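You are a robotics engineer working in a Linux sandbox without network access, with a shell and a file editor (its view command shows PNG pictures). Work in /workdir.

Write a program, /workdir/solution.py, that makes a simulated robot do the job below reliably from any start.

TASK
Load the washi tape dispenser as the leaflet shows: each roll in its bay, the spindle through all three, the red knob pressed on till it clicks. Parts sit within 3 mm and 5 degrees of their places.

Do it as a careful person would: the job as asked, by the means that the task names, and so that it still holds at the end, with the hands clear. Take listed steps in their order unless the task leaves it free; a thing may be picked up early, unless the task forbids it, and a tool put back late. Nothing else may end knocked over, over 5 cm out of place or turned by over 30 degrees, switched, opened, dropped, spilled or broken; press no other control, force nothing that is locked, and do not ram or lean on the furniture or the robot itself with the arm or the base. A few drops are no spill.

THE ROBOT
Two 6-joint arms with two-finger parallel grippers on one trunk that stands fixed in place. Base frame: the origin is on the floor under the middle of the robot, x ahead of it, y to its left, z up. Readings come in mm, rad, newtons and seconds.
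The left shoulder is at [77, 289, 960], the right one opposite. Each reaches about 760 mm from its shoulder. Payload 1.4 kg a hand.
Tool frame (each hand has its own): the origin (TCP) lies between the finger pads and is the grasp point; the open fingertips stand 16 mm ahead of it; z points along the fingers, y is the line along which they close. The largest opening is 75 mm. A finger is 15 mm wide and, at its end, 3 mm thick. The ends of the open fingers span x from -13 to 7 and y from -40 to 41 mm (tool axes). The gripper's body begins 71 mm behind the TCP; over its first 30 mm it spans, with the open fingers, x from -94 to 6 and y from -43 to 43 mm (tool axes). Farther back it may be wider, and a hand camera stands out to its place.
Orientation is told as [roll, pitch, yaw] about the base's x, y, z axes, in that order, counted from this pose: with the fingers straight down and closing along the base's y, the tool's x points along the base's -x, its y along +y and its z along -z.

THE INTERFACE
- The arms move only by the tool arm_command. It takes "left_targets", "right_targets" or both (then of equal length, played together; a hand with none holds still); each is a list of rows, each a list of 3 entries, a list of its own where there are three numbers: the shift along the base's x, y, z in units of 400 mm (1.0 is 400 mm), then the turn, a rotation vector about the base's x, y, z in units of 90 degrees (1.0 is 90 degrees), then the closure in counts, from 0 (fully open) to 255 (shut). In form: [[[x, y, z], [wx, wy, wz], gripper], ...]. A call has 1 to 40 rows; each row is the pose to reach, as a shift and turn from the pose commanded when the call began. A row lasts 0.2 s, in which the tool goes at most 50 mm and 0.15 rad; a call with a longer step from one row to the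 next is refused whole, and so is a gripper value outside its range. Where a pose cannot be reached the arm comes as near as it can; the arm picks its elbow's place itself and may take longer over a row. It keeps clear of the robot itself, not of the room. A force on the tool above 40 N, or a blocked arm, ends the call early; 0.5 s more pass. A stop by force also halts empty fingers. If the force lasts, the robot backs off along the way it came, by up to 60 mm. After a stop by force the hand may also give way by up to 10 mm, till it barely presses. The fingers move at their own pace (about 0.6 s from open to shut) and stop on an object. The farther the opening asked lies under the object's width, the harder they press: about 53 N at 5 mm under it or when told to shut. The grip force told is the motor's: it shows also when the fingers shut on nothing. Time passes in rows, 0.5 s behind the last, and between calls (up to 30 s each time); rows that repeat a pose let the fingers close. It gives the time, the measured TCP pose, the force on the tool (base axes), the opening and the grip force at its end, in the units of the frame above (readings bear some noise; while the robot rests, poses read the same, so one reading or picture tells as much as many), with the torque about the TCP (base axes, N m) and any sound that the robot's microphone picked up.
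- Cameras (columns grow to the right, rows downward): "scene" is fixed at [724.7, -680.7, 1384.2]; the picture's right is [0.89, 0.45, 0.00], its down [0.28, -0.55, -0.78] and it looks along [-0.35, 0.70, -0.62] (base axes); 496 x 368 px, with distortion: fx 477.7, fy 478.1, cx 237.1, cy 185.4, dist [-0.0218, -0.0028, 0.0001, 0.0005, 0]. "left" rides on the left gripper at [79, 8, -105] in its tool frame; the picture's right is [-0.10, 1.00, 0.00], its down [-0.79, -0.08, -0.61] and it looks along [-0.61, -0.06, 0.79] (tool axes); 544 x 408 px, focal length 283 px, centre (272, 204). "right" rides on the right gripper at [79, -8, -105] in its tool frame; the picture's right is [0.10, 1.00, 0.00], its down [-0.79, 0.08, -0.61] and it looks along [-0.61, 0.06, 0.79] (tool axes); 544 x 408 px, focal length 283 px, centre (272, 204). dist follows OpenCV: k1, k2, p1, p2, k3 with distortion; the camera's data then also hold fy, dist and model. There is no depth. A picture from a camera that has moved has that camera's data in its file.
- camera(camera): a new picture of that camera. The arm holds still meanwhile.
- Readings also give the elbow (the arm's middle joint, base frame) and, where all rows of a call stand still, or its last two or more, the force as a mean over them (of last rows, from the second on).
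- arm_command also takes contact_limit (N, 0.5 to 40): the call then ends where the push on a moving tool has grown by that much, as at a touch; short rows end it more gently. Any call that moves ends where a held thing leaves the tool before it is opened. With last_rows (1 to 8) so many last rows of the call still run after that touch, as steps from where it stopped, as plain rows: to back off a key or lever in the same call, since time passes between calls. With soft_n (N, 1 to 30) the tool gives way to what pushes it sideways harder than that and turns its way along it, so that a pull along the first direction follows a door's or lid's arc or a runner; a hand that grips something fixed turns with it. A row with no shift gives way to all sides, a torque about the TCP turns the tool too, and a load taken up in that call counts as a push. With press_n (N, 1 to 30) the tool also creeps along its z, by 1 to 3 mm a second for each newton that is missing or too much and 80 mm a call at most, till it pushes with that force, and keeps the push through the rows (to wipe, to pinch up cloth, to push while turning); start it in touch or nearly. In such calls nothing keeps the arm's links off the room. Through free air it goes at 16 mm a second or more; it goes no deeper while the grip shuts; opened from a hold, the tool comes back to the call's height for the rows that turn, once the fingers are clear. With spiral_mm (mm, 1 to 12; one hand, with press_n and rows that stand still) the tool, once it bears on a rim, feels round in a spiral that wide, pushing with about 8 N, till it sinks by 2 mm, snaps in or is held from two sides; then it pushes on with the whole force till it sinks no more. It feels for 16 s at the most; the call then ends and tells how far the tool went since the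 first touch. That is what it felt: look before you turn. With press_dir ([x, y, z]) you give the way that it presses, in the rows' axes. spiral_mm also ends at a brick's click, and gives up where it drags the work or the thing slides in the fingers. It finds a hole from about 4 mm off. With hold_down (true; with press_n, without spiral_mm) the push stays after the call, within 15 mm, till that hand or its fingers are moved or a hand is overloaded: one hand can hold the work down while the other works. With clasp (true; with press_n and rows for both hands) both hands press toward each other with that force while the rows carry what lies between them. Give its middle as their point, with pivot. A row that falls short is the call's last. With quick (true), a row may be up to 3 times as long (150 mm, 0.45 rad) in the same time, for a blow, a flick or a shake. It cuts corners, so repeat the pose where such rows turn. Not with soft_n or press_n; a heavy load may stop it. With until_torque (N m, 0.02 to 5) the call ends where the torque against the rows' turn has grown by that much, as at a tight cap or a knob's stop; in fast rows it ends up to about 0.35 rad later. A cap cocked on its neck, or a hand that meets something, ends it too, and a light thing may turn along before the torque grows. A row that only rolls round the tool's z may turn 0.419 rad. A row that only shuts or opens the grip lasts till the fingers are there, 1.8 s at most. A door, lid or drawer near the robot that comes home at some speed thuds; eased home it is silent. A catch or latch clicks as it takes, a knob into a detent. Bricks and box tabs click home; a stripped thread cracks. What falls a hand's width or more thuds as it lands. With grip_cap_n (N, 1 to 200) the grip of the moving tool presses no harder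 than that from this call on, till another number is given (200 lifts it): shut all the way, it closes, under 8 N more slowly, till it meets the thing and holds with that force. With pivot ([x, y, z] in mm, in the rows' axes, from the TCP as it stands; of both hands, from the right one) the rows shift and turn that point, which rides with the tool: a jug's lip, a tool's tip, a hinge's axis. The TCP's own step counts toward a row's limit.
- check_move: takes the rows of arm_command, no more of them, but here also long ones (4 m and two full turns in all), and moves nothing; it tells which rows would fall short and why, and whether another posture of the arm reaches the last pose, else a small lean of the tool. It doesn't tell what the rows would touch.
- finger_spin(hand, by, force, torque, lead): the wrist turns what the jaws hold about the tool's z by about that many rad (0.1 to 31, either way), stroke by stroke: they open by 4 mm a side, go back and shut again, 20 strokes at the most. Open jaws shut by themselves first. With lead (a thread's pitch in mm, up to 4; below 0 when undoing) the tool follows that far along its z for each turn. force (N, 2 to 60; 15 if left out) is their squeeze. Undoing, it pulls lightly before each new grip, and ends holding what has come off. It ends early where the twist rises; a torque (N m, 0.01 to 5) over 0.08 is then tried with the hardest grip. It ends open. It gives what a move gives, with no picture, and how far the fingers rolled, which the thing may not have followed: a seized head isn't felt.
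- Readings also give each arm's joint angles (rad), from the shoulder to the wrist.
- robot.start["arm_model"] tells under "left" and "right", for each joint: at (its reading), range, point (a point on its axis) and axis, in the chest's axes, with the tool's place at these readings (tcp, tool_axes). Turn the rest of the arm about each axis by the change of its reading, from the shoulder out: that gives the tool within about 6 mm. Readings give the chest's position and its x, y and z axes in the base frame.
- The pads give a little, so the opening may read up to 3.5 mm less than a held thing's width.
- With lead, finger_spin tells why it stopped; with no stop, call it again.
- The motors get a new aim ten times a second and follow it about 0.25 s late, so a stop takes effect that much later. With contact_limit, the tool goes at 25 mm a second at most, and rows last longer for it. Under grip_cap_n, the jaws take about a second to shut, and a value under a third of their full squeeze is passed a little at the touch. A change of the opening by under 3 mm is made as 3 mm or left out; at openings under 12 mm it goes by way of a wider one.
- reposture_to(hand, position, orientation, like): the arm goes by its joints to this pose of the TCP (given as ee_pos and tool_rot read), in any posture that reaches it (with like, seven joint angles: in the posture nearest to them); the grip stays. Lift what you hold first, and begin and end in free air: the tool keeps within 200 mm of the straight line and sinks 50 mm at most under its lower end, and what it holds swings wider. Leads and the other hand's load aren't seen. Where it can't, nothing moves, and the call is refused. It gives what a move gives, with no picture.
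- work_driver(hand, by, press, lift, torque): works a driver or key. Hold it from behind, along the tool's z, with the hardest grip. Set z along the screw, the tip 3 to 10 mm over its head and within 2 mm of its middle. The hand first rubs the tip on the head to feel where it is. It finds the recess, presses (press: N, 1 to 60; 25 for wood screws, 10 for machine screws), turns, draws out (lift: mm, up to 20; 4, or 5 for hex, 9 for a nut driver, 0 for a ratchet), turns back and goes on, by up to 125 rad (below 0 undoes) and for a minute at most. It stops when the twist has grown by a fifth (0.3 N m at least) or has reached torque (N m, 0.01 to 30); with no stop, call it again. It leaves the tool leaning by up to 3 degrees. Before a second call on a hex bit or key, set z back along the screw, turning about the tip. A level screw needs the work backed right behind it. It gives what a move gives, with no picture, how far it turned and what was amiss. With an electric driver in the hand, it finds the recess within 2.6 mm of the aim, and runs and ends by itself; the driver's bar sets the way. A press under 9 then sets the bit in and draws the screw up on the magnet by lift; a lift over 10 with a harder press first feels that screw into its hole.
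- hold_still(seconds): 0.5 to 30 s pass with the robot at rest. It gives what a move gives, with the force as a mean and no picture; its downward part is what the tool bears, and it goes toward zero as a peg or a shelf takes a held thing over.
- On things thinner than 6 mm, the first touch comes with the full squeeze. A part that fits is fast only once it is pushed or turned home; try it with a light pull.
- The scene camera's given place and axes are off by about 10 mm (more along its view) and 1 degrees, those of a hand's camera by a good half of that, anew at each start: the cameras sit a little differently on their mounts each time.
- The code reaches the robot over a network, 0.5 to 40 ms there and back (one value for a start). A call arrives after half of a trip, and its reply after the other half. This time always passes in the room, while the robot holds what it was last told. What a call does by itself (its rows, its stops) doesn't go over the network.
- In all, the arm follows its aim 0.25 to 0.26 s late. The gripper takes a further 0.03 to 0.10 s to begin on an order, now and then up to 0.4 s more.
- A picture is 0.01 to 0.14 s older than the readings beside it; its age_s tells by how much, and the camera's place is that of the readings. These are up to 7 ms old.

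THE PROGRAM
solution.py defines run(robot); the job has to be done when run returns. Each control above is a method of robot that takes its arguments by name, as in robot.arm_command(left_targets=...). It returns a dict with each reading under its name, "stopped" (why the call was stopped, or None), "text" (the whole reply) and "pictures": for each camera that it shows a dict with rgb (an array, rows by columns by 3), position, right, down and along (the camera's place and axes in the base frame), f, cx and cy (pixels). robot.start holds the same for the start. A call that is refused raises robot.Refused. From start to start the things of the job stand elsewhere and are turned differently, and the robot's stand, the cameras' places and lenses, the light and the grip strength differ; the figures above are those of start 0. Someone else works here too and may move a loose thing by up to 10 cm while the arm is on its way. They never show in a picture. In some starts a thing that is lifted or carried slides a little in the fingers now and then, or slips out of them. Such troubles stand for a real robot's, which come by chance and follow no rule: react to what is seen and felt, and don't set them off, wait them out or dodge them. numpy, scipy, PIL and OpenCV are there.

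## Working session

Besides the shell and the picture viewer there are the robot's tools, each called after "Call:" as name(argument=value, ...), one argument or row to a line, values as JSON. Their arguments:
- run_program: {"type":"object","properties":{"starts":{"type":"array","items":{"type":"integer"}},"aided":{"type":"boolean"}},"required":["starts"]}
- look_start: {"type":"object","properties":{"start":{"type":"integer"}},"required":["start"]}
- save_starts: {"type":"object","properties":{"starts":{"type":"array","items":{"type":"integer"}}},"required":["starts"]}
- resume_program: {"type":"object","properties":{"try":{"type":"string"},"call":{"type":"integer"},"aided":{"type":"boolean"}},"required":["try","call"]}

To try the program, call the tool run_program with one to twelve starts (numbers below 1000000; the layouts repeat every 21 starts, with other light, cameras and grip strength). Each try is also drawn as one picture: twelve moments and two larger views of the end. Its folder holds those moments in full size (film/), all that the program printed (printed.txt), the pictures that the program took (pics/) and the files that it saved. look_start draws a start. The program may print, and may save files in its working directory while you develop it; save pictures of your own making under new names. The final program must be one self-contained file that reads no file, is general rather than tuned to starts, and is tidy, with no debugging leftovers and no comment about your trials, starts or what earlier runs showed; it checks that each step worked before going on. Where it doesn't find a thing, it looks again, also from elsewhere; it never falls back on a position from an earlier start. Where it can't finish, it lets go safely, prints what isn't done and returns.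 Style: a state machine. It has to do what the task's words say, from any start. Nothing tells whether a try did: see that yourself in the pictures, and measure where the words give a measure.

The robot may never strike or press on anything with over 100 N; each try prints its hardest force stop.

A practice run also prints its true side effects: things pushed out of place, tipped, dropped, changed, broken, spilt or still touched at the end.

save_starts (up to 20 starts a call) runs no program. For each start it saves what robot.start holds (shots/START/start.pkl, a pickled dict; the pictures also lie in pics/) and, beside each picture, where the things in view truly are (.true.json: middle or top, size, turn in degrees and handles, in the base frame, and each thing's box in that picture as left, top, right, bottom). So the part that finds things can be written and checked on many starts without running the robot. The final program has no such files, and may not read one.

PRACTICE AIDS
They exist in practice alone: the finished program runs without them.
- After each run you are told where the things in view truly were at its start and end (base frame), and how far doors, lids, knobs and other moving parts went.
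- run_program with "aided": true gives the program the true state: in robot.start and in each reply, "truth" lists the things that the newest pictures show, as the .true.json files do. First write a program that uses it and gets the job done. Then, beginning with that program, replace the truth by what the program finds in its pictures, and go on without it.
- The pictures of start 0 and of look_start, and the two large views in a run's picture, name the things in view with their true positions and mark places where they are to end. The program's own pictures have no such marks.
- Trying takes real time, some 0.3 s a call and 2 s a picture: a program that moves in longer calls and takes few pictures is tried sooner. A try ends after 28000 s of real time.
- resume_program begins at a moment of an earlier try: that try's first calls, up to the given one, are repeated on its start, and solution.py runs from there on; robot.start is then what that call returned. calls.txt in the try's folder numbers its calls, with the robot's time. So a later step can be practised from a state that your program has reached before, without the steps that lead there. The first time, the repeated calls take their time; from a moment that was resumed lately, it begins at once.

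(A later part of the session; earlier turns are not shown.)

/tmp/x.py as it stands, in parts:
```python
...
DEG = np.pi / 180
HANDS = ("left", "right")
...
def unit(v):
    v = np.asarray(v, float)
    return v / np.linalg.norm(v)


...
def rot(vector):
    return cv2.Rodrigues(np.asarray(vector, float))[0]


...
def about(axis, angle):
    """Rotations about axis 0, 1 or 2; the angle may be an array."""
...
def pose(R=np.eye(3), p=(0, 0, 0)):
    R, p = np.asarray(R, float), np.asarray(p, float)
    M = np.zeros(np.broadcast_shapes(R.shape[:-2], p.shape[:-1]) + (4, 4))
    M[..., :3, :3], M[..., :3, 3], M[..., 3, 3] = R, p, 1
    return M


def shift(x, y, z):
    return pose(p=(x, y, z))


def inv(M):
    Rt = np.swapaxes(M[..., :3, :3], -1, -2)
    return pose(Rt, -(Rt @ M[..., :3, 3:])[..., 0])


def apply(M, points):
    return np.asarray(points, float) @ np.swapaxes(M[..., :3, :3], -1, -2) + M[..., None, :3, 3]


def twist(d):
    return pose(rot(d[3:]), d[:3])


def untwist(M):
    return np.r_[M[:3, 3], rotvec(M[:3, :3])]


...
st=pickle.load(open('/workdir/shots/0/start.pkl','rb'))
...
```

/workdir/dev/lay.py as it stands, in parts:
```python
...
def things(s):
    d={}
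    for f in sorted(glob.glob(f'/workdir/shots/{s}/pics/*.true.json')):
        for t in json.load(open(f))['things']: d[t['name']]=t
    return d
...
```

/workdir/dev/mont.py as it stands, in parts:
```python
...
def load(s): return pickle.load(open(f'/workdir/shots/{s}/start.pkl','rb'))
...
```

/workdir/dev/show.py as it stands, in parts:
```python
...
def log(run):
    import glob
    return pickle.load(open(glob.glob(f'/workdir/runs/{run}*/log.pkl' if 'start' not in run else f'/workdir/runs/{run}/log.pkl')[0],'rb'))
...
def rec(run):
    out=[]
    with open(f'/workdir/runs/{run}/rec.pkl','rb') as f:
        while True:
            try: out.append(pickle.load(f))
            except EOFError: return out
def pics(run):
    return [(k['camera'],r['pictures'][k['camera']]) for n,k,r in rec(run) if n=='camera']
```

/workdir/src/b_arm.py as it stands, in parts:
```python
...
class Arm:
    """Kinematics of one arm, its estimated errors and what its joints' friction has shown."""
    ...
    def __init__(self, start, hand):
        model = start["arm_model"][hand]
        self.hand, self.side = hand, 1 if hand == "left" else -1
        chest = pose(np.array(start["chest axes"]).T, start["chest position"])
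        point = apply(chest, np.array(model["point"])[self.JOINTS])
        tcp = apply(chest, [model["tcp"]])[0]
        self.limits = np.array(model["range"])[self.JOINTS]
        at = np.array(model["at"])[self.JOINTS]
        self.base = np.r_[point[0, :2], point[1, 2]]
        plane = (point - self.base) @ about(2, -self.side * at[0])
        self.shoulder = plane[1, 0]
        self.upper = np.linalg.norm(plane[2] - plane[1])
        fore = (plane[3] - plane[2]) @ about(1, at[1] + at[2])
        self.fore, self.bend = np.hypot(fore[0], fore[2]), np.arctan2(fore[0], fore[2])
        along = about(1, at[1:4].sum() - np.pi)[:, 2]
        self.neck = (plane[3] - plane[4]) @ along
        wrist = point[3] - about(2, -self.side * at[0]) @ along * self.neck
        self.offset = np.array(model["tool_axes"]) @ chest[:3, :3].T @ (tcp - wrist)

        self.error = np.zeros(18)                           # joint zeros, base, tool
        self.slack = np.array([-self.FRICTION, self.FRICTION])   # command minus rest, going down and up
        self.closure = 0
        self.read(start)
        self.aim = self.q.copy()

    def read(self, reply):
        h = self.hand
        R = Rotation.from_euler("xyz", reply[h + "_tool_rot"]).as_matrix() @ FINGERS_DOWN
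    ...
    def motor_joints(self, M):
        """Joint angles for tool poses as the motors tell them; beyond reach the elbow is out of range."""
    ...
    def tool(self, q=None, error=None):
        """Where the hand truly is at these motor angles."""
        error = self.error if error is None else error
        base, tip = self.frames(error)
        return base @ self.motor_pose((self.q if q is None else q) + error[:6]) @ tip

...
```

View /workdir/v/a.png

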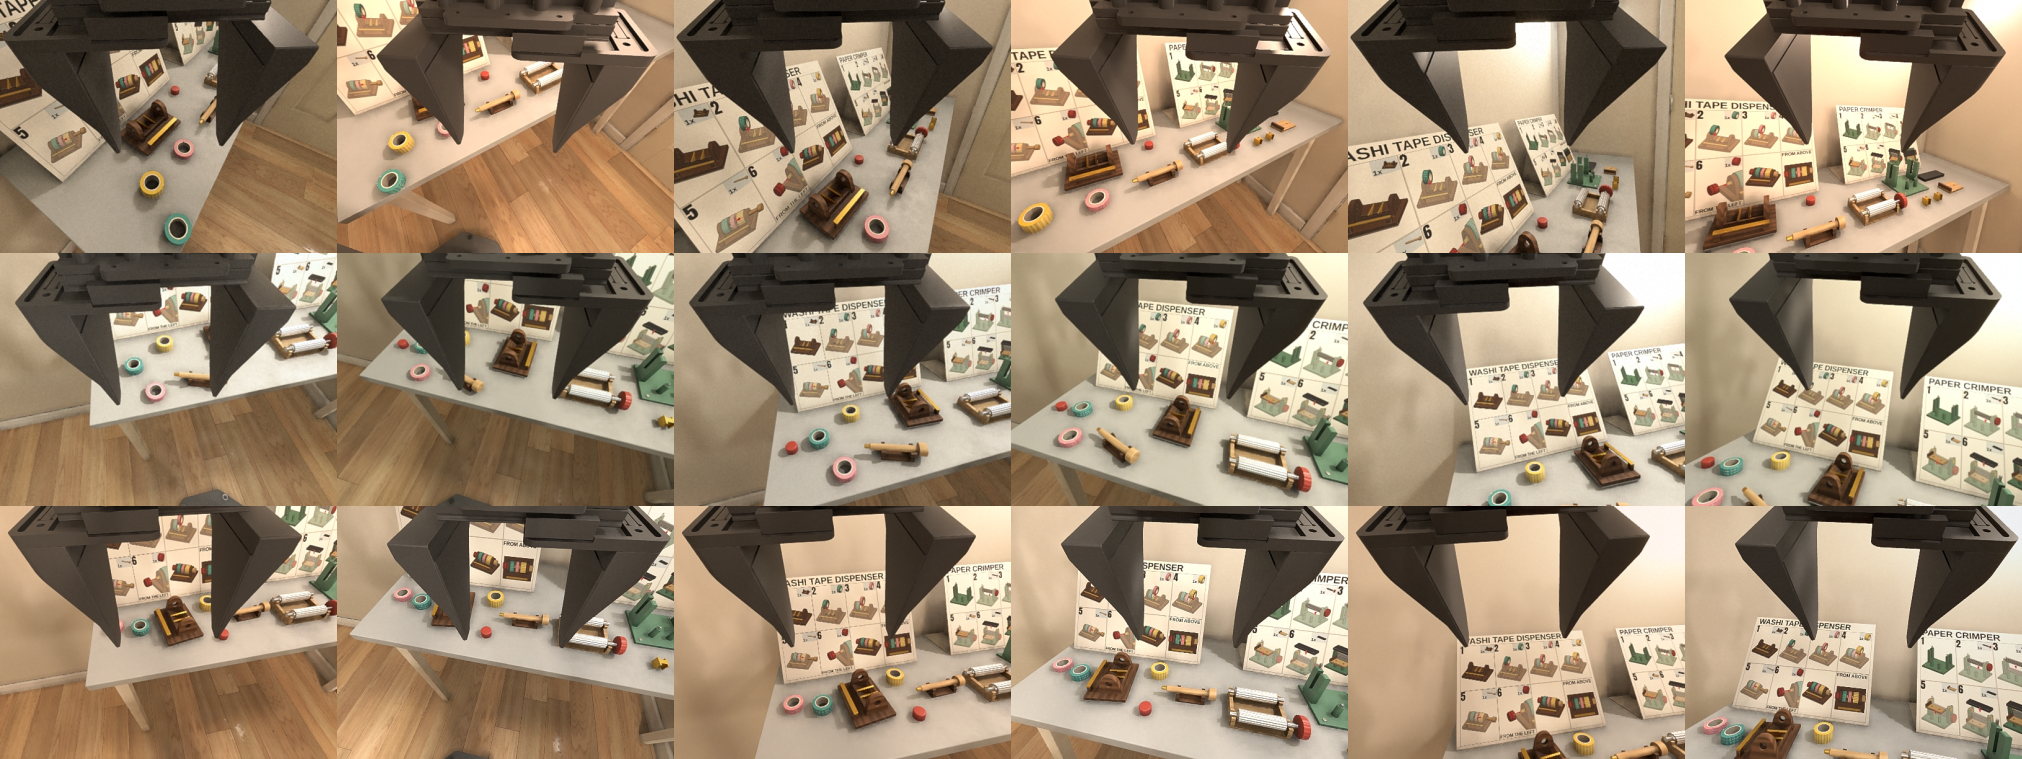

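```bash
cd /workdir
cat > src/c_solid.py <<'E'


# ---------------------------------------------------------------- shapes

class Solid:
    """Convex pieces, with points along their edges to match against pictures."""

    def __init__(self):
        self.corners, self.planes = [], []
        self.edges = np.zeros((0, 14))      # point, tangent, normals of both faces, sharpness, weight

    def add(self, corners, weight=1.0, step=2.5):
        corners = np.asarray(corners, float)
        hull = ConvexHull(corners)
        self.corners.append(corners)
        self.planes.append(np.unique(hull.equations.round(4), axis=0))
        normals, rows = hull.equations[:, :3], []
        for (i, k), j in np.ndenumerate(hull.neighbors):
            bend = normals[i] @ normals[j]
            if weight and j > i and bend < 0.99999:
                a, b = corners[np.delete(hull.simplices[i], k)]
                length = np.linalg.norm(b - a)
                n = int(length / step) + 1
                rows += [[*(a + (b - a) * (t + 0.5) / n), *(b - a) / length, *normals[i], *normals[j],
                          bend < 0.6, weight * length / n] for t in range(n)]
        self.edges = np.vstack([self.edges, *rows])
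        return self

    def block(self, x, y, z, weight=1.0):
        return self.add([(a, b, c) for a in x for b in y for c in z], weight)

    def prism(self, x, outline, weight=1.0):
        return self.add([(a, b, c) for a in x for b, c in outline], weight)

    def lathe(self, profile, weight=1.0):
        return self.add([(x, *p) for x, r in profile for p in circle(r, 32)], weight)

    def ring(self, x, facing, radius, centre=(0, 0), weight=1.0):
        """A circle drawn on a face that looks along x."""
        n = int(2.5 * radius)
        rows = [[x, *(centre + radius * p), 0, -p[1], p[0], facing, 0, 0, facing, 0, 0, 1, weight * 2.5]
                for p in circle(1, n)]
        self.edges = np.vstack([self.edges, rows])
        return self

    def hides(self, eye, points, margin=-0.15):
        """Which points lie in or behind the solid, seen from the eye."""
        hidden = np.zeros(len(points), bool)
        for planes in self.planes:
            rate = (points - eye) @ planes[:, :3].T + 1e-9
            t = (margin - planes[:, :3] @ eye - planes[:, 3]) / rate
            hidden |= np.where(rate > 0, t, 1).min(1).clip(max=1) > np.where(rate < 0, t, 0).max(1).clip(min=0)
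        return hidden

    def visible(self, eye):
        e = self.edges
        one, two = (((eye - e[:, :3]) * e[:, k:k + 3]).sum(1) > 0 for k in (6, 9))
        e = e[(one != two) | (one & (e[:, 12] > 0))]
        return e[~self.hides(eye, e[:, :3])]


def circle(radius, n, first=0.0, last=None):
    t = np.linspace(first, first + 2 * np.pi if last is None else last, n, endpoint=last is not None)
    return radius * np.c_[np.cos(t), np.sin(t)]


# The stand's frame lies on the table under its middle; x runs along the spindle from the knob's
# side to the head's side, and the cutter is at -y. A part's x is its axis, as it sits in the stand.
AXIS = np.array([9.0, 43.0])
INNER, OUTER = 38.5, 50.5                   # faces of the uprights
ROLL_RADIUS = 24.0
ROLLS = {"teal": (21.0, -27.0), "pink": (16.0, -2.5), "yellow": (26.0, 24.5)}   # width, middle of the bay
KNOB_RADIUS, KNOB_LENGTH = 14.0, 18.0
HEAD_RADIUS, HEAD_LENGTH, SHAFT_RADIUS, SHAFT_LENGTH, PIN_RADIUS, PIN_LENGTH = 14.0, 16.0, 7.0, 102.0, 4.5, 12.0
REST_HEIGHT = 24.0


def stand_solid():
    s = Solid().block((-66, 66), (-48.9, 48.9), (6.1, 14)).block((-50.4, 50.4), (-45.8, -36.4), (31.3, 34.1))
    arch = AXIS + np.vstack([[(y, z) for y in (-27.8, 27.8) for z in (-29, -26)], circle(21, 18, 0.24, np.pi - 0.24)])
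    for k in (-1, 1):
        s.prism((k * INNER, k * OUTER), arch).block((k * 39, k * 49), (-45, -37), (14, 31.3))
        s.ring(k * INNER, -k, 9.3, AXIS, 0.5).ring(k * OUTER, k, 9.3, AXIS, 0.5)
        s.prism((-INNER - 1, INNER + 1), AXIS + [(0, -31), (k * 25, -31), (k * 25, -14.5), (k * 21, -14.5)], 0.5)
    for x in (-13.5, 8.5):
        s.add([(x + dx, AXIS[0] + dy, z) for dy in (-23.2, 23.2)
               for dx, z in ((-2, 13), (2, 13), (-2, 28), (2, 28), (0, 32))], 0.5)
    return s


def roll_solid(width, cores=(15.0, 13.0)):
    s = Solid().lathe([(-width / 2, ROLL_RADIUS), (width / 2, ROLL_RADIUS)])
    for k in (-1, 1):
        for radius in cores:
            s.ring(k * width / 2, k, radius, weight=0.7)
    return s


def knob_solid(c=2.0, d=1.0):
    r, x = KNOB_RADIUS, KNOB_LENGTH / 2
    return Solid().lathe([(-x, r - c), (c - x, r), (x - d, r), (x, r - d)]).ring(x, 1, 5.5)


def spindle_solid(c=2.0, d=1.0, e=1.5, f=1.0):
    """Its origin is the middle of the head."""
    x = HEAD_LENGTH / 2
    end = -x - SHAFT_LENGTH
    s = Solid().lathe([(x, HEAD_RADIUS - c), (x - c, HEAD_RADIUS), (d - x, HEAD_RADIUS), (-x, HEAD_RADIUS - d)])
    s.lathe([(1 - x, SHAFT_RADIUS), (end + e, SHAFT_RADIUS), (end, SHAFT_RADIUS - e)])
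    return s.lathe([(end + 1, PIN_RADIUS), (end - PIN_LENGTH + f, PIN_RADIUS), (end - PIN_LENGTH, PIN_RADIUS - f)])


# A finger in the tool frame, from the tip up: front corner (x, z), back corner (x, z), thickness.
FINGER = [((7, 16), (-6, 15), 2.5), ((7, -12), (-28, -11), 7), ((7, -28), (-40, -27), 13.5),
          ((7, -53), (-52, -43), 25), ((7, -62), (-52, -62), 25)]


def hand_solid(width):
    s, half = Solid(), width / 2
    for k in (-1, 1):
        for piece in (FINGER[:2], FINGER[1:3], FINGER[2:]):
            s.add([(x, k * (half + y), z) for *ends, thick in piece for x, z in ends for y in (0, thick)], 0)
    s.block((-95, 7), (-half - 35, half + 35), (-72, -61), 0).block((-94, 7), (-43, 43), (-101, -71), 0)
    return s.block((-76, -12), (-32, 32), (-200, -101), 0)


# The outline of the right hand's open fingers as its camera sees it: x, y from the pad, z.
FINGER_OUTLINES = [
    (1, [(-41.3, 23.9, -61.9), (7, 24.2, -61.7), (6.1, 25.1, -53.2), (6.4, 19.9, -41.6), (7.1, 13.4, -28.3),
         (7.2, 6.5, -12.1), (8.3, 1.1, 13.2), (4.8, 0.1, 16.9), (-6.3, -0.3, 14.8), (-28.4, 0.2, -11.4),
         (-52.3, 1, -42.9)]),
    (-1, [(4.1, 34.6, -73.2), (3.4, 34.9, -63), (6.9, 31.8, -63.3), (6.9, 13.7, -63.3)]),
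    (-1, [(-40.8, -1, -34.7), (-27.3, -0.8, -11.7), (-4.8, -0.1, 15.3), (7.2, 0, 13.8), (6.5, -3, 15.5),
          (6.4, -7.6, -10.7), (7, -13, -24.9), (6.1, -24, -49.2), (4.6, -25.1, -67), (-52.8, -34.8, -60.8)]),
    (0, [(-0.8, 19.9, -69.8), (-0.6, -3.1, -69.8)])]


def finger_outline(side, width):
    """Points on the outline of the fingers, and its direction there."""
    points, tangents = [], []
    for moves, corners in FINGER_OUTLINES:
        corners = (np.array(corners) + [0, moves * width / 2, 0]) * [1, -side, 1]
        for a, b in zip(corners[:-1], corners[1:]):
            n = int(np.linalg.norm(b - a) / 2.5) + 1
            points += [a + (b - a) * (t + 0.5) / n for t in range(n)]
            tangents += [-side * unit(b - a)] * n
    return np.array(points), np.array(tangents)
E
cat > src/d_view.py <<'E'


# ---------------------------------------------------------------- pictures

def picture_pose(picture):
    U, _, V = np.linalg.svd(np.array([picture["right"], picture["down"], picture["along"]]).T)
    return pose(U @ V, picture["position"])


class View:
    """One picture of a hand's camera. Poses handed to it are in the camera's frame."""

    def __init__(self, picture, arm):
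        self.arm, self.width = arm, arm.width
        self.q = arm.motor_joints(picture_pose(picture) @ inv(arm.given_mount))
        self.f = np.array([picture["f"], picture.get("fy", picture["f"])])
        self.centre = np.array([picture["cx"], picture["cy"]]) - 0.5
        self.image = cv2.GaussianBlur(np.asarray(picture["rgb"], np.float32), (0, 0), 0.6)
        self.size = np.array(self.image.shape[1::-1])
        self.cache = {}

    def camera(self, error=None):
        return self.arm.tool(self.q, error) @ self.arm.mount

    def project(self, points):
        return points[..., :2] / np.maximum(points[..., 2:], 1) * self.f + self.centre

    def inside(self, uv, margin=3):
        return ((uv > margin) & (uv < self.size - 1 - margin)).all(-1)

    def sample(self, image, uv):
        return cv2.remap(image, np.asarray(uv, np.float32), None, cv2.INTER_LINEAR, borderMode=cv2.BORDER_REPLICATE)

    def normals(self, points, tangents):
        """Pixels of edge points, the edges' normals there and the pixels to a millimetre along them."""
        uv = self.project(points)
        t = self.project(points + tangents) - uv
        scale = np.linalg.norm(t, axis=-1) + 1e-9
        return uv, t[..., ::-1] * [-1, 1] / scale[..., None], scale

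    def outline(self, solid, M, others):
        """The solid's edge points that are in sight, with pixels, normals and length in pixels."""
        edges = solid.visible(inv(M)[:3, 3])
        points = apply(M, edges[:, :3])
        seen = (points[:, 2] > 25) & self.inside(self.project(points))
        for other, place, margin in others:
            back = inv(place)
            seen[seen] = ~other.hides(back[:3, 3], apply(back, points[seen]), margin)
        edges = edges[seen]
        uv, normals, scale = self.normals(points[seen], edges[:, 3:6] @ M[:3, :3].T)
        return edges[:, :3], uv, normals, edges[:, 13] * scale

    def silhouette(self, solid, M):
        mask = np.zeros(self.image.shape[:2], np.uint8)
        for corners in solid.corners:
            points = apply(M, corners)
            if points[:, 2].max() > 20:
                uv = self.project(np.c_[points[:, :2], points[:, 2].clip(min=5)]).clip(-2e4, 2e4)
                cv2.fillConvexPoly(mask, cv2.convexHull((uv * 8).astype(np.int32)), 1, shift=3)
        return mask

    def steps(self, uv, normals, reach, rising=False):
        """Places and strengths of the steps of colour along each normal."""
        offsets = np.arange(-reach - 1, reach + 1.1, 0.5)
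        grid = uv[:, None] + offsets[:, None] * normals[:, None]
        along = normals[:, None, ::-1] * [1, -1]
        colours = sum(self.sample(self.image, grid + k * along) for k in (-1.2, 0, 1.2)) / 3
        change = colours[:, 2:] - colours[:, :-2]
        size = change.mean(2).clip(min=0) * 1.7 if rising else np.linalg.norm(change, axis=2)
        a, b, c = size[:, :-2], size[:, 1:-1], size[:, 2:]
        peak = (b > a) & (b >= c)
        k = b / (3 + 0.05 * colours[:, 2:-2].mean(2))
        places = offsets[2:-2] + peak * 0.25 * (a - c) / np.minimum(a - 2 * b + c, -1e-6)
        return places, peak * k * k / (1 + k * k) * (0.5 + k.clip(max=6) / 12)

    def pull(self, M, points, uv, normals, length, steps, blur):
        """Least squares terms that draw the points of a thing at M to the steps, and how well they agree."""
        places, strength = steps
        seen = apply(M, points)
        miss = places - ((self.project(seen) - uv) * normals).sum(1)[:, None]
        near = strength * np.exp(-0.5 * (miss / blur) ** 2)
        total = near.sum(1)
        weight = total / (total + 0.25) * length / 5 / (blur ** 2 + 0.1)
        n = normals * self.f
        g = np.c_[n, -(n * seen[:, :2]).sum(1) / seen[:, 2]] / seen[:, 2:] @ M[:3, :3]
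        J = np.c_[g, np.cross(points, g)]
        return (J.T @ (J * weight[:, None]), J.T @ (weight * (near * miss).sum(1) / (total + 1e-9)),
                near.max(1) @ length / length.sum())

    def fit(self, solid, M, expected, spread, others, blurs):
        """Fit a solid's edges to the picture from pose M on; `spread` is the covariance of `expected`."""
        prior = np.linalg.inv(spread)
        for blur in blurs:
            points, uv, normals, length = self.outline(solid, M, others)
            if length.sum() < 20:
                return None
            steps = self.steps(uv, normals, int(2.5 * blur + 1.5))
            for _ in range(4):
                H, g, _ = self.pull(M, points, uv, normals, length, steps, blur)
                M = M @ twist(np.linalg.solve(H + prior, g + prior @ untwist(inv(M) @ expected)))
        return (M, *self.pull(M, points, uv, normals, length, steps, 0.8))

    def slide(self, solid, M, others, reach):
        """Slide the solid across the picture to where its edges meet the picture's best."""
        if "directions" not in self.cache:
            soft = cv2.GaussianBlur(self.image, (0, 0), 1.0)
            gx, gy = (cv2.Sobel(soft, -1, k, 1 - k) / (16 + 0.24 * soft.mean(2, keepdims=True)) for k in (1, 0))
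            maps = [((gx * float(c) + gy * float(s)) ** 2).sum(2) for c, s in circle(1, 16)[:8]]
            maps = [cv2.GaussianBlur(m / (1 + m), (0, 0), 1.3) for m in maps]
            self.cache["directions"] = np.array([np.pad(m - 0.7 * o, 60) for m, o in zip(maps, maps[4:] + maps[:4])])
        _, uv, normals, length = self.outline(solid, M, others)
        if length.sum() < 20:
            return 0, M
        reach, every = int(min(reach, 60)), len(uv) // 250 + 1
        ways = np.round(np.arctan2(normals[:, 1], normals[:, 0]) * 8 / np.pi).astype(int) % 8
        corner, n = np.round(uv).astype(int) + 60 - reach, 2 * reach + 1
        total = sum(w * self.cache["directions"][k, y:y + n, x:x + n]
                    for k, (x, y), w in zip(ways[::every], corner[::every], length[::every]))
        best = np.array(np.unravel_index(total.argmax(), total.shape))[::-1] - reach
        a, b = (unit([*(uv.mean(0) + d - self.centre) / self.f, 1]) for d in (0, best))
        return total.max() / (length[::every].sum() + 20), pose(rot(np.cross(a, b))) @ M


def locate_camera(arm, views):
    """Find where the camera sits on the hand from the outline of the open fingers."""
    view, given = views[0], inv(arm.given_mount)
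    points, tangents = finger_outline(arm.side, view.width)
    light = cv2.GaussianBlur(np.mean([np.log(v.image.mean(2) + 10) for v in views], 0), (0, 0), 2.5)
    grid = np.mgrid[-20:21:2, -20:21:2, -20:21:2].reshape(3, -1).T
    uv, normals, _ = view.normals(apply(given, points) + grid[:, None], tangents @ given[:3, :3].T)
    rise = (view.sample(light, uv + 4 * normals) - view.sample(light, uv - 4 * normals)).clip(-0.6, 0.6)
    M = shift(*grid[(rise * view.inside(uv)).mean(1).argmax()]) @ given
    prior = np.diag([0, 0, 0, 1, 1, 1]) * 10 / (0.6 * DEG) ** 2
    for blur in (4, 3, 2, 1.5, 1, 0.7, 0.7):
        uv, normals, scale = view.normals(apply(M, points), tangents @ M[:3, :3].T)
        terms = [v.pull(M, points, uv, normals, 2.5 * scale * view.inside(uv) / len(views),
                        v.steps(uv, normals, int(3 * blur + 1), rising=True), blur) for v in views]
        H, g, agreement = (sum(t) for t in zip(*terms))
        M = M @ twist(np.linalg.solve(H + prior, g + prior @ untwist(inv(M) @ given)))
    arm.mount = inv(M)
    return agreement / len(views)
E
python3 - <<'E'
import re
s=open('/workdir/src/b_arm.py').read()
s=s.replace("""        self.aim = self.q.copy()

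    def read""","""        self.aim = self.q.copy()
        self.mount = self.given_mount = inv(self.reading) @ picture_pose(start["pictures"][hand])

    def read""")
open('/workdir/src/b_arm.py','w').write(s)
E
cat > dev/lib.py <<'E'
import glob,sys,time,pickle
for _f in sorted(glob.glob('/workdir/src/*.py')): exec(compile(open(_f).read(),_f,'exec'))
from show import rec,pics,grid,zoom,log
np.set_printoptions(precision=1,suppress=True,linewidth=200)
SURV=[f'007_start{i}' for i in range(12)]+[f'008_start{i}' for i in range(33,42)]
def dots(im,uv,col=(0,255,0),k=1,r=10):
    for p in uv: cv2.circle(im,tuple((((p+.5)*k-.5)*16).astype(int).tolist()),r,col,-1,cv2.LINE_AA,4)
E
cat > dev/v1.py <<'E'
from lib import *
ims=[]
for run in SURV:
    R=rec(run);st=R[0][2];arms={h:Arm(st,h) for h in HANDS}
    for h,a in arms.items():
        V=[View(st['pictures'][h],a)]+[View(p,a) for c,p in pics(run) if c==h]
        t=time.time();s=locate_camera(a,V);d=untwist(a.mount@inv(a.given_mount))
        print(run,h,round(s,2),a.mount[:3,3]-a.given_mount[:3,3],d[3:]/DEG,round(time.time()-t,2)) if run in SURV[:5]+['008_start39'] or s<.75 else 0
        v=V[2];im=v.image.astype(np.uint8);m=v.silhouette(hand_solid(75),inv(a.mount));im[m>0]+=np.uint8([50,0,0]);dots(im,v.project(apply(inv(a.mount),finger_outline(a.side,75)[0])))
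        ims.append(im[::-1,::-1][:300])
grid(ims[:8],4);print(st['pictures']['left']['right'],st['pictures']['left']['position'],st['left_tool_rot'],st['left_ee_pos'])
E
cd dev; export OMP_NUM_THREADS=1 OPENBLAS_NUM_THREADS=1; python3 v1.py
```

```text
007_start0 left 0.74 [8.3 0.5 0. ] [ 0.4 -0.7 -0.2] 0.27
007_start0 right 0.83 [ 7.8 -5.9 -6.7] [-0.  -0.1 -0. ] 0.15
007_start1 left 0.75 [-8.8  0.9 10.3] [ 0.1 -0.   0.5] 0.15
007_start1 right 0.79 [ 4.1  2.9 -9.1] [-0.  -0.   0.4] 0.14
007_start2 left 0.83 [-5.3 -0.   5.5] [ 0.5 -0.2 -0.6] 0.14
007_start2 right 0.79 [-1.5  0.1 -2.2] [ 0.  0. -0.] 0.14
007_start3 left 0.79 [ 3.7 -1.4  1.1] [-0.4 -0.2  0.2] 0.14
007_start3 right 0.77 [-9.4  1.  10.4] [-0.8  0.3 -0.5] 0.14
007_start4 left 0.81 [3.2 8.1 3.6] [ 0.2 -0.5 -0.2] 0.14
007_start4 right 0.83 [ 4.1  5.6 -2.5] [-0.2  0.6  0.4] 0.12
007_start5 left 0.74 [ 3.5 -5.6 -6.1] [-0.  -0.  -0.2] 0.13
007_start6 left 0.75 [ 3.9  0.7 -5.9] [-0.3  0.3 -0.3] 0.17
008_start39 left 0.78 [-7.4 -5.2 12. ] [0.4 0.4 0.1] 0.13
008_start39 right 0.81 [1.4 3.7 5.5] [ 0.1 -0.  -0.1] 0.15
008_start40 left 0.74 [ 7.9 -7.2 -5.9] [-0.4 -0.1  0. ] 0.13
[ 0.1  1.  -0. ] [ 222.7  150.2 1070.5] [-0.012, -0.004, 0.0] [302.4, 142.0, 966.5]
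```

View /workdir/v/a.png

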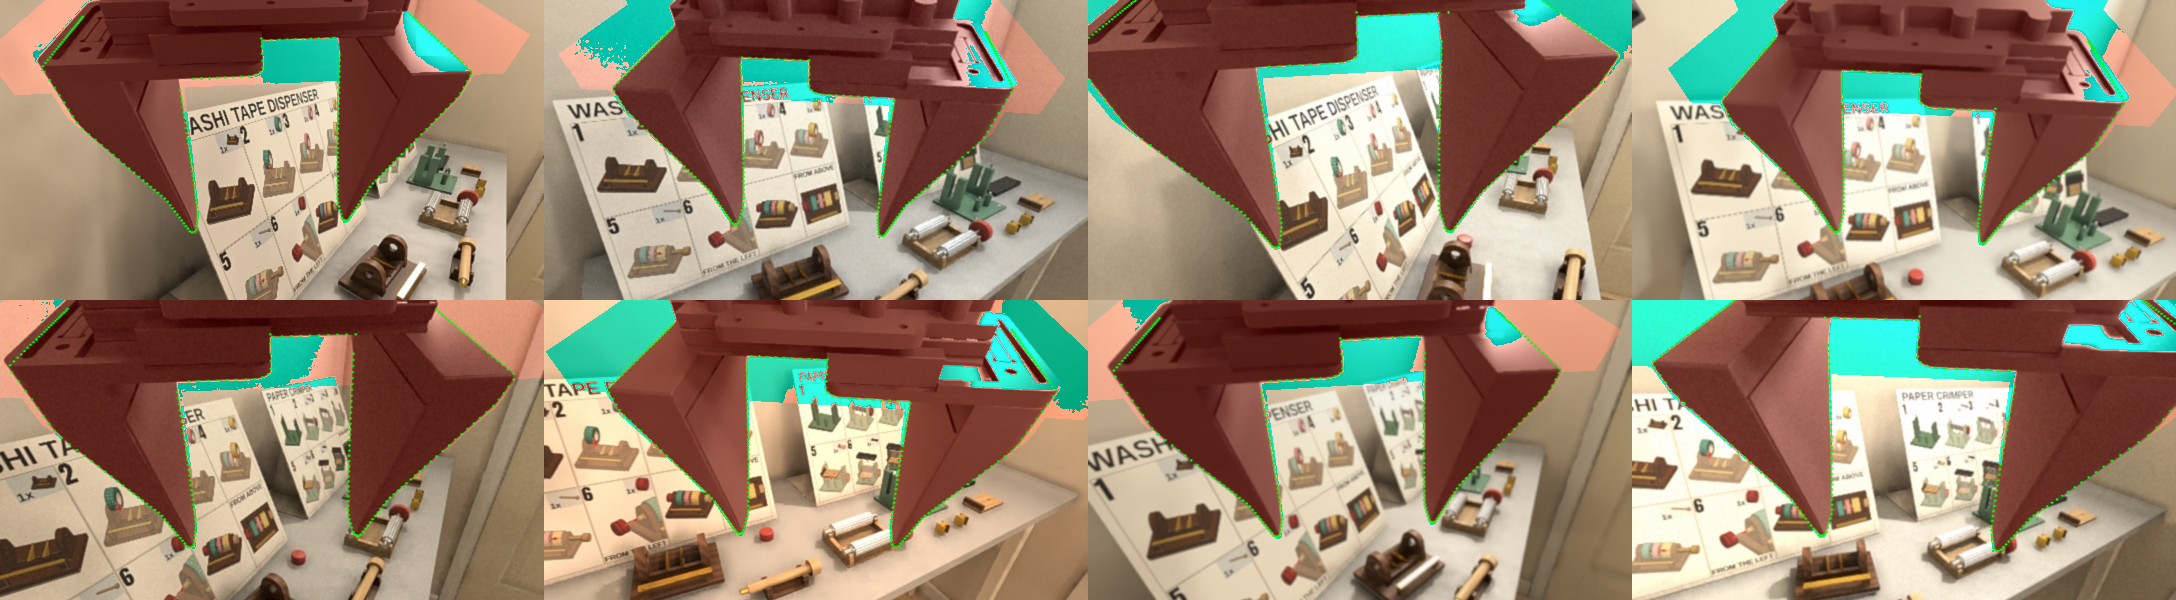

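```bash
cd /workdir; cat > src/e_world.py <<'E'


# ---------------------------------------------------------------- what is where

FLAT = pose(about(1, np.pi / 2))            # a part lying with its x downward


class Thing:
    def __init__(self, name, solid, slot):
        self.name, self.solid, self.slot = name, solid, slot
        self.parent = None                  # the table, an arm or the stand
        self.origin = None                  # pose in the parent's frame; None while it is not found


class Estimate:
    """Kalman filter over the errors of both arms, the table's height and the poses of the things."""

    ARM_SPREAD = np.r_[np.array([1.2, 1.2, 1.2, 1.5, 1.5, 3]) * DEG, 3, 3, 3, [0.7 * DEG] * 3]
    PLAY = np.r_[[0.7] * 3, [0.3 * DEG] * 3]                # the part of an arm's error that changes as it moves
    TABLE = 36

    def __init__(self, arms):
        self.arms = list(arms)
        solids = {"stand": stand_solid(), **{name: roll_solid(ROLLS[name][0]) for name in ROLLS},
                  "spindle": spindle_solid(), "knob": knob_solid()}
        self.things = {n: Thing(n, s, np.arange(6) + 37 + 6 * i) for i, (n, s) in enumerate(solids.items())}
        self.stand = self.things["stand"]
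        self.x = np.zeros(37 + 6 * len(solids))
        self.x[self.TABLE] = 740
        self.P = np.diag(np.r_[np.tile(np.r_[self.ARM_SPREAD, self.PLAY], 2), 15, np.ones(6 * len(solids))] ** 2)
        self.slots = {arm: np.arange(18) + 18 * i for i, arm in enumerate(self.arms)}
        self.last_q = {arm: arm.q for arm in self.arms}

    @property
    def table(self):
        return self.x[self.TABLE]

    def frame(self, parent, x):
        if parent is None:
            return shift(0, 0, x[self.TABLE])
        return parent.tool(error=x[self.slots[parent]]) if isinstance(parent, Arm) else self.pose(parent, x)

    def pose(self, thing, x=None):
        x = self.x if x is None else x
        return self.frame(thing.parent, x) @ thing.origin @ twist(x[thing.slot])

    def put(self, thing, M, shifts, turns, parent=None):
        """Set a thing's pose anew, with its uncertainty along and about the parent's axes."""
        thing.parent, thing.origin = parent, inv(self.frame(parent, self.x)) @ M
        self.x[thing.slot] = self.P[thing.slot] = self.P[:, thing.slot] = 0
        self.loosen(thing, shifts, turns)

    def lay(self, thing, M, shift_by, turn_by):
        self.put(thing, M, (shift_by, shift_by, 0.15), (0.1 * DEG, 0.1 * DEG, turn_by))

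    def doubt(self, thing, shifts, turns):
        R = np.kron(np.eye(2), thing.origin[:3, :3])
        return R.T @ np.diag(np.r_[shifts, turns] ** 2.0) @ R

    def loosen(self, thing, shifts, turns):
        self.P[np.ix_(thing.slot, thing.slot)] += self.doubt(thing, shifts, turns)

    def age(self, arm, q):
        """Forget as much of the arm's play as it has moved."""
        keep = np.exp(-np.abs(q - self.last_q[arm]).max() / 0.6 - 0.01)
        k = self.slots[arm][12:]
        self.x[k] *= keep
        self.P[k] *= keep
        self.P[:, k] *= keep
        self.P[k, k] += (1 - keep ** 2) * self.PLAY ** 2
        self.last_q[arm], arm.error = q, self.x[self.slots[arm]]

    def expect(self, view, thing):
        """The thing's pose in the camera's frame and its derivative by the state."""
        def relative(x):
            return inv(view.camera(x[self.slots[view.arm]])) @ self.pose(thing, x)
        used, link = [self.TABLE, *self.slots[view.arm]], thing
        while isinstance(link, Thing):
            used, link = used + [*link.slot], link.parent
        M, J = relative(self.x), np.zeros((6, len(self.x)))
        for i in {*used, *self.slots.get(link, [])}:
            D = inv(M) @ relative(self.x + 1e-6 * (np.arange(len(self.x)) == i))
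            J[:, i] = np.array([*D[:3, 3], D[2, 1], D[0, 2], D[1, 0]]) / 1e-6
        return M, J

    def innovation(self, thing, expected, J, fit):
        """Gain terms of a fit, and how surprising it is."""
        M, H, g = fit[:3]
        ray = np.r_[inv(M)[:3, 3] * 0.004, 0, 0, 0]
        spin = 0.15 * DEG if thing is self.stand else 3.0
        floor = np.diag(np.r_[0.1, 0.1, 0.1, spin, 0.15 * DEG, 0.15 * DEG] ** 2) + np.outer(ray, ray)
        residual = g + H @ untwist(inv(expected) @ M)
        soften = np.linalg.inv(np.eye(6) + H @ (J @ self.P @ J.T + floor))
        miss = np.linalg.solve(H + 1e-3 * np.diag([1, 1, 1, 300, 300, 300]), residual)
        return soften @ H, soften @ residual, miss @ soften @ H @ miss

    def update(self, thing, expected, J, fit):
        H, g, _ = self.innovation(thing, expected, J, fit)
        K = self.P @ J.T
        self.x += K @ g
        self.P -= K @ H @ K.T
        self.P = (self.P + self.P.T) / 2
        for other in self.things.values():
            if other.origin is not None:
                other.origin = other.origin @ twist(self.x[other.slot])
                self.x[other.slot] = 0
        for arm in self.arms:
            arm.error = self.x[self.slots[arm]]
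E
cat >> dev/lib.py <<'E'
NAMES={'dispenser stand':'stand','teal washi roll':'teal','pink washi roll':'pink','yellow washi roll':'yellow','spindle':'spindle','red end knob':'knob','dispenser leaflet':'leaflet','spindle rest':'rest'}
def truth(replies):
    d={}
    for r in replies:
        if not isinstance(r,dict): continue
        t=r.get('truth') or []
        if isinstance(t,dict): t=t.get('things',[])
        for x in t:
            n=NAMES.get(x['name'])
            if n:
                M=pose(about(2,x['yaw']*DEG),x['centre'])
                d[n]=M@shift(0,0,-32) if n=='stand' else M@shift(65-HEAD_LENGTH/2,0,0) if n=='spindle' else M if n in('leaflet','rest') else pose(FLAT[:3,:3],[*x['centre'][:2],740+x['size'][2]/2])
    return d
def overlay(v,items,k=1,others=()):
    im=cv2.resize(v.image.astype(np.uint8),None,fx=k,fy=k,interpolation=cv2.INTER_CUBIC)
    for j,(s,M) in enumerate(items):
        p,uv,n,l=v.outline(s,M,[*others,*[(a,b,0) for i,(a,b) in enumerate(items) if i!=j]]);dots(im,uv,[(0,255,0),(255,0,255),(0,0,255),(0,0,255),(0,0,255),(0,255,255)][j%6],k,6 if k==1 else 10)
    return im
E
cat > dev/v2.py <<'E'
from lib import *
out=[]
for run in SURV:
    R=rec(run);st=R[0][2];arms={h:Arm(st,h) for h in HANDS};tr=truth([r for n,k,r in R])
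    V=[View(p,arms[c]) for c,p in pics(run)]
    for h,a in arms.items(): locate_camera(a,[v for v in V if v.arm is a])
    E=Estimate(arms.values());sc={}
    for n,t in E.things.items(): E.lay(t,tr[n],1.,1*DEG)
    for names in(['stand'],list(E.things)):
      for v in [V[i] for i in (2,3,0,1,4,5)]:
        E.age(v.arm,v.q)
        for n in names:
            t=E.things[n];M,J=E.expect(v,t);S=J@E.P@J.T+np.diag([.01]*3+[1e-5]*3)
            oth=[(hand_solid(75),inv(v.arm.mount),1)]+[(o.solid,inv(v.camera())@E.pose(o),0) for o in E.things.values() if o is not t]
            l=v.outline(t.solid,M,oth)[3].sum();l0=v.outline(t.solid,M,[])[3].sum()
            if l<.7*l0 or l<(400 if n=='stand' else 30): continue
            s,M1=v.slide(t.solid,M,oth,35 if len(names)==1 else 5);f=v.fit(t.solid,M1,M,S,oth,(3,2,1.3,.8,.8))
            if f is None: continue
            chi=E.innovation(t,M,J,f)[2];sc.setdefault(n,[]).append((f[3],chi))
            if f[3]>.35 and chi<30:
                E.update(t,M,J,f)
                if len(names)>1: out.append((run,v,n,f[0],oth))
    print(run,round(E.table,1),' '.join(f"{n}:{np.min(s,0)[0]:.2f}/{np.median(s,0)[0]:.2f} x{np.max(s,0)[1]:.0f}" for n,s in sc.items()))
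for o in out: o[1].cache={}
pickle.dump(out,open('v2.pkl','wb'))
E
cd dev; export OMP_NUM_THREADS=1 OPENBLAS_NUM_THREADS=1; time python3 v2.py
```

```text
007_start0 739.3 stand:0.68/0.70 x6 teal:0.68/0.72 x3 pink:0.63/0.68 x4 yellow:0.61/0.66 x2 spindle:0.71/0.79 x2 knob:0.81/0.88 x1
007_start1 740.3 stand:0.62/0.69 x5 teal:0.49/0.57 x8 pink:0.54/0.60 x3 yellow:0.57/0.60 x1 spindle:0.69/0.75 x1 knob:0.79/0.80 x2
007_start2 738.8 stand:0.66/0.68 x4 pink:0.62/0.66 x1 spindle:0.61/0.62 x1 knob:0.83/0.86 x1 yellow:0.58/0.61 x3 teal:0.59/0.59 x6
007_start3 737.1 stand:0.61/0.62 x3 pink:0.53/0.57 x8 yellow:0.48/0.52 x3 spindle:0.52/0.61 x1 knob:0.72/0.74 x1 teal:0.56/0.62 x3
007_start4 741.4 stand:0.72/0.76 x6 teal:0.62/0.71 x2 yellow:0.71/0.72 x2 spindle:0.62/0.76 x2 knob:0.85/0.89 x1 pink:0.69/0.69 x2
007_start5 739.0 stand:0.60/0.69 x3 teal:0.65/0.68 x2 yellow:0.58/0.62 x1 spindle:0.50/0.68 x2 knob:0.78/0.79 x1 pink:0.63/0.64 x3
007_start6 737.4 stand:0.60/0.74 x5 teal:0.47/0.68 x2 pink:0.55/0.62 x2 yellow:0.61/0.62 x2 spindle:0.60/0.69 x2 knob:0.70/0.74 x2
007_start7 739.1 stand:0.66/0.77 x7 teal:0.70/0.72 x4 pink:0.66/0.71 x3 spindle:0.64/0.79 x1 knob:0.77/0.86 x1 yellow:0.62/0.65 x2
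007_start8 739.3 stand:0.61/0.68 x4 teal:0.58/0.65 x6 pink:0.65/0.66 x2 spindle:0.56/0.70 x1 knob:0.76/0.82 x1 yellow:0.56/0.62 x2
007_start9 741.8 stand:0.66/0.71 x8 teal:0.63/0.66 x4 pink:0.63/0.66 x3 yellow:0.62/0.66 x3 spindle:0.63/0.70 x1 knob:0.80/0.88 x1
007_start10 739.2 stand:0.67/0.73 x3 teal:0.61/0.66 x10 pink:0.55/0.62 x2 yellow:0.64/0.65 x1 spindle:0.58/0.67 x3 knob:0.83/0.86 x1
007_start11 738.6 stand:0.69/0.73 x2 teal:0.59/0.66 x6 pink:0.64/0.69 x2 yellow:0.58/0.70 x1 spindle:0.67/0.74 x2 knob:0.71/0.73 x2
008_start33 739.1 stand:0.73/0.81 x2 teal:0.67/0.72 x2 yellow:0.62/0.68 x2 spindle:0.75/0.82 x1 knob:0.92/0.93 x1 pink:0.65/0.66 x1
008_start34 740.0 stand:0.72/0.74 x2 teal:0.66/0.74 x5 spindle:0.40/0.69 x2 yellow:0.60/0.65 x2 pink:0.51/0.60 x3 knob:0.84/0.88 x1
008_start35 741.2 stand:0.70/0.71 x4 teal:0.63/0.72 x5 pink:0.66/0.67 x2 yellow:0.70/0.72 x3 spindle:0.61/0.64 x1 knob:0.89/0.91 x1
008_start36 738.9 stand:0.61/0.76 x2 teal:0.58/0.62 x2 spindle:0.59/0.61 x1 knob:0.75/0.77 x1 pink:0.51/0.59 x3 yellow:0.61/0.63 x1
008_start37 742.1 stand:0.61/0.73 x4 teal:0.58/0.64 x5 pink:0.58/0.68 x2 spindle:0.66/0.74 x3 knob:0.82/0.86 x1 yellow:0.57/0.63 x1
008_start38 739.0 stand:0.65/0.71 x7 teal:0.69/0.76 x2 pink:0.60/0.65 x4 yellow:0.61/0.67 x4 spindle:0.62/0.70 x1 knob:0.86/0.88 x1
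008_start39 739.8 stand:0.66/0.76 x6 teal:0.55/0.63 x2 pink:0.59/0.64 x1 yellow:0.60/0.66 x3 spindle:0.65/0.69 x1 knob:0.70/0.75 x1
008_start40 738.7 stand:0.60/0.66 x3 teal:0.55/0.69 x2 yellow:0.57/0.61 x2 spindle:0.67/0.71 x3 knob:0.70/0.74 x2 pink:0.56/0.60 x3
008_start41 741.2 stand:0.68/0.77 x4 teal:0.64/0.69 x15 pink:0.54/0.62 x3 yellow:0.61/0.64 x2 spindle:0.61/0.68 x1 knob:0.80/0.94 x1
real	0m40.465s
user	0m37.019s
sys	0m3.080s
```

```bash
cd /workdir/dev; cat > v3.py <<'E'
from lib import *
import lib
st=pickle.load(open('/workdir/shots/0/start.pkl','rb'));L=log('004_start0');arms={h:Arm(st,h) for h in HANDS}
V=[View(r['pictures'][c],arms[c]) for t,c,r in L];tr=truth([r for t,c,r in L]);close=[]
for h,a in arms.items(): print(locate_camera(a,[v for v in V if v.arm is a]))
E=Estimate(arms.values())
for n,t in E.things.items(): E.lay(t,tr[n],1.,1*DEG)
for names in(['stand'],list(E.things)):
  for i in [8,7,9,10,14,13,12,11,1,2,3,4,5,0]:
    v=V[i];E.age(v.arm,v.q)
    for n in names:
        t=E.things[n];M,J=E.expect(v,t);S=J@E.P@J.T+np.diag([.01]*3+[1e-5]*3)
        oth=[(hand_solid(75),inv(v.arm.mount),1)]+[(o.solid,inv(v.camera())@E.pose(o),0) for o in E.things.values() if o is not t]
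        l=v.outline(t.solid,M,oth)[3].sum();l0=v.outline(t.solid,M,[])[3].sum()
        if l<.5*l0 or l<(400 if n=='stand' else 130): continue
        s,M1=v.slide(t.solid,M,oth,35 if len(names)==1 else 5);f=v.fit(t.solid,M1,M,S,oth,(4,3,2,1.3,.8,.8))
        chi=E.innovation(t,M,J,f)[2]
        if f[3]>.3 and chi<40:
            if n=='stand' or len(names)>1: E.update(t,M,J,f)
            if len(names)>1: close.append((i,v,n,f[0],oth,M,S));print(i,n,round(f[3],2),int(chi),end='; ')
for v in V: v.cache={}
pickle.dump(close,open('v3.pkl','wb'))
ims=[]
for i,v,n,M,oth,_,_ in close:
    if (i,n) in[(8,'spindle'),(13,'spindle'),(12,'spindle'),(14,'spindle'),(10,'knob'),(9,'knob'),(3,'teal'),(5,'yellow')]:
        im=overlay(v,[(E.things[n].solid,M)],3,oth);c=(v.outline(E.things[n].solid,M,oth)[1].mean(0)*3).astype(int);im=np.pad(im,((200,200),(270,270),(0,0)))
        ims.append(im[c[1]:c[1]+400,c[0]:c[0]+540][::-1,::-1])
grid(ims,4)
E
export OMP_NUM_THREADS=1 OPENBLAS_NUM_THREADS=1; python3 v3.py
```

```text
0.7520367554498094
0.7665345356505655
8 stand 0.66 1; 8 teal 0.52 7; 8 spindle 0.66 1; 7 stand 0.6 1; 7 teal 0.53 5; 7 spindle 0.83 2; 9 stand 0.64 7; 9 yellow 0.57 2; 9 spindle 0.59 4; 9 knob 0.79 1; 10 stand 0.74 2; 10 teal 0.71 12; 10 spindle 0.81 2; 10 knob 0.74 5; 14 stand 0.65 1; 14 spindle 0.66 2; 14 knob 0.76 1; 13 stand 0.7 1; 13 spindle 0.78 1; 12 stand 0.62 2; 12 spindle 0.67 2; 12 knob 0.69 1; 11 yellow 0.48 2; 11 knob 0.74 5; 1 stand 0.7 1; 1 teal 0.72 5; 2 stand 0.67 0; 2 teal 0.55 1; 2 spindle 0.81 3; 2 knob 0.8 2; 3 stand 0.66 2; 3 teal 0.63 7; 3 pink 0.63 0; 3 yellow 0.65 2; 3 knob 0.92 1; 4 pink 0.64 4; 4 yellow 0.63 5; 5 teal 0.68 1; 5 pink 0.59 5; 5 yellow 0.61 2; 0 spindle 0.72 3; 0 knob 0.8 6; 
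```

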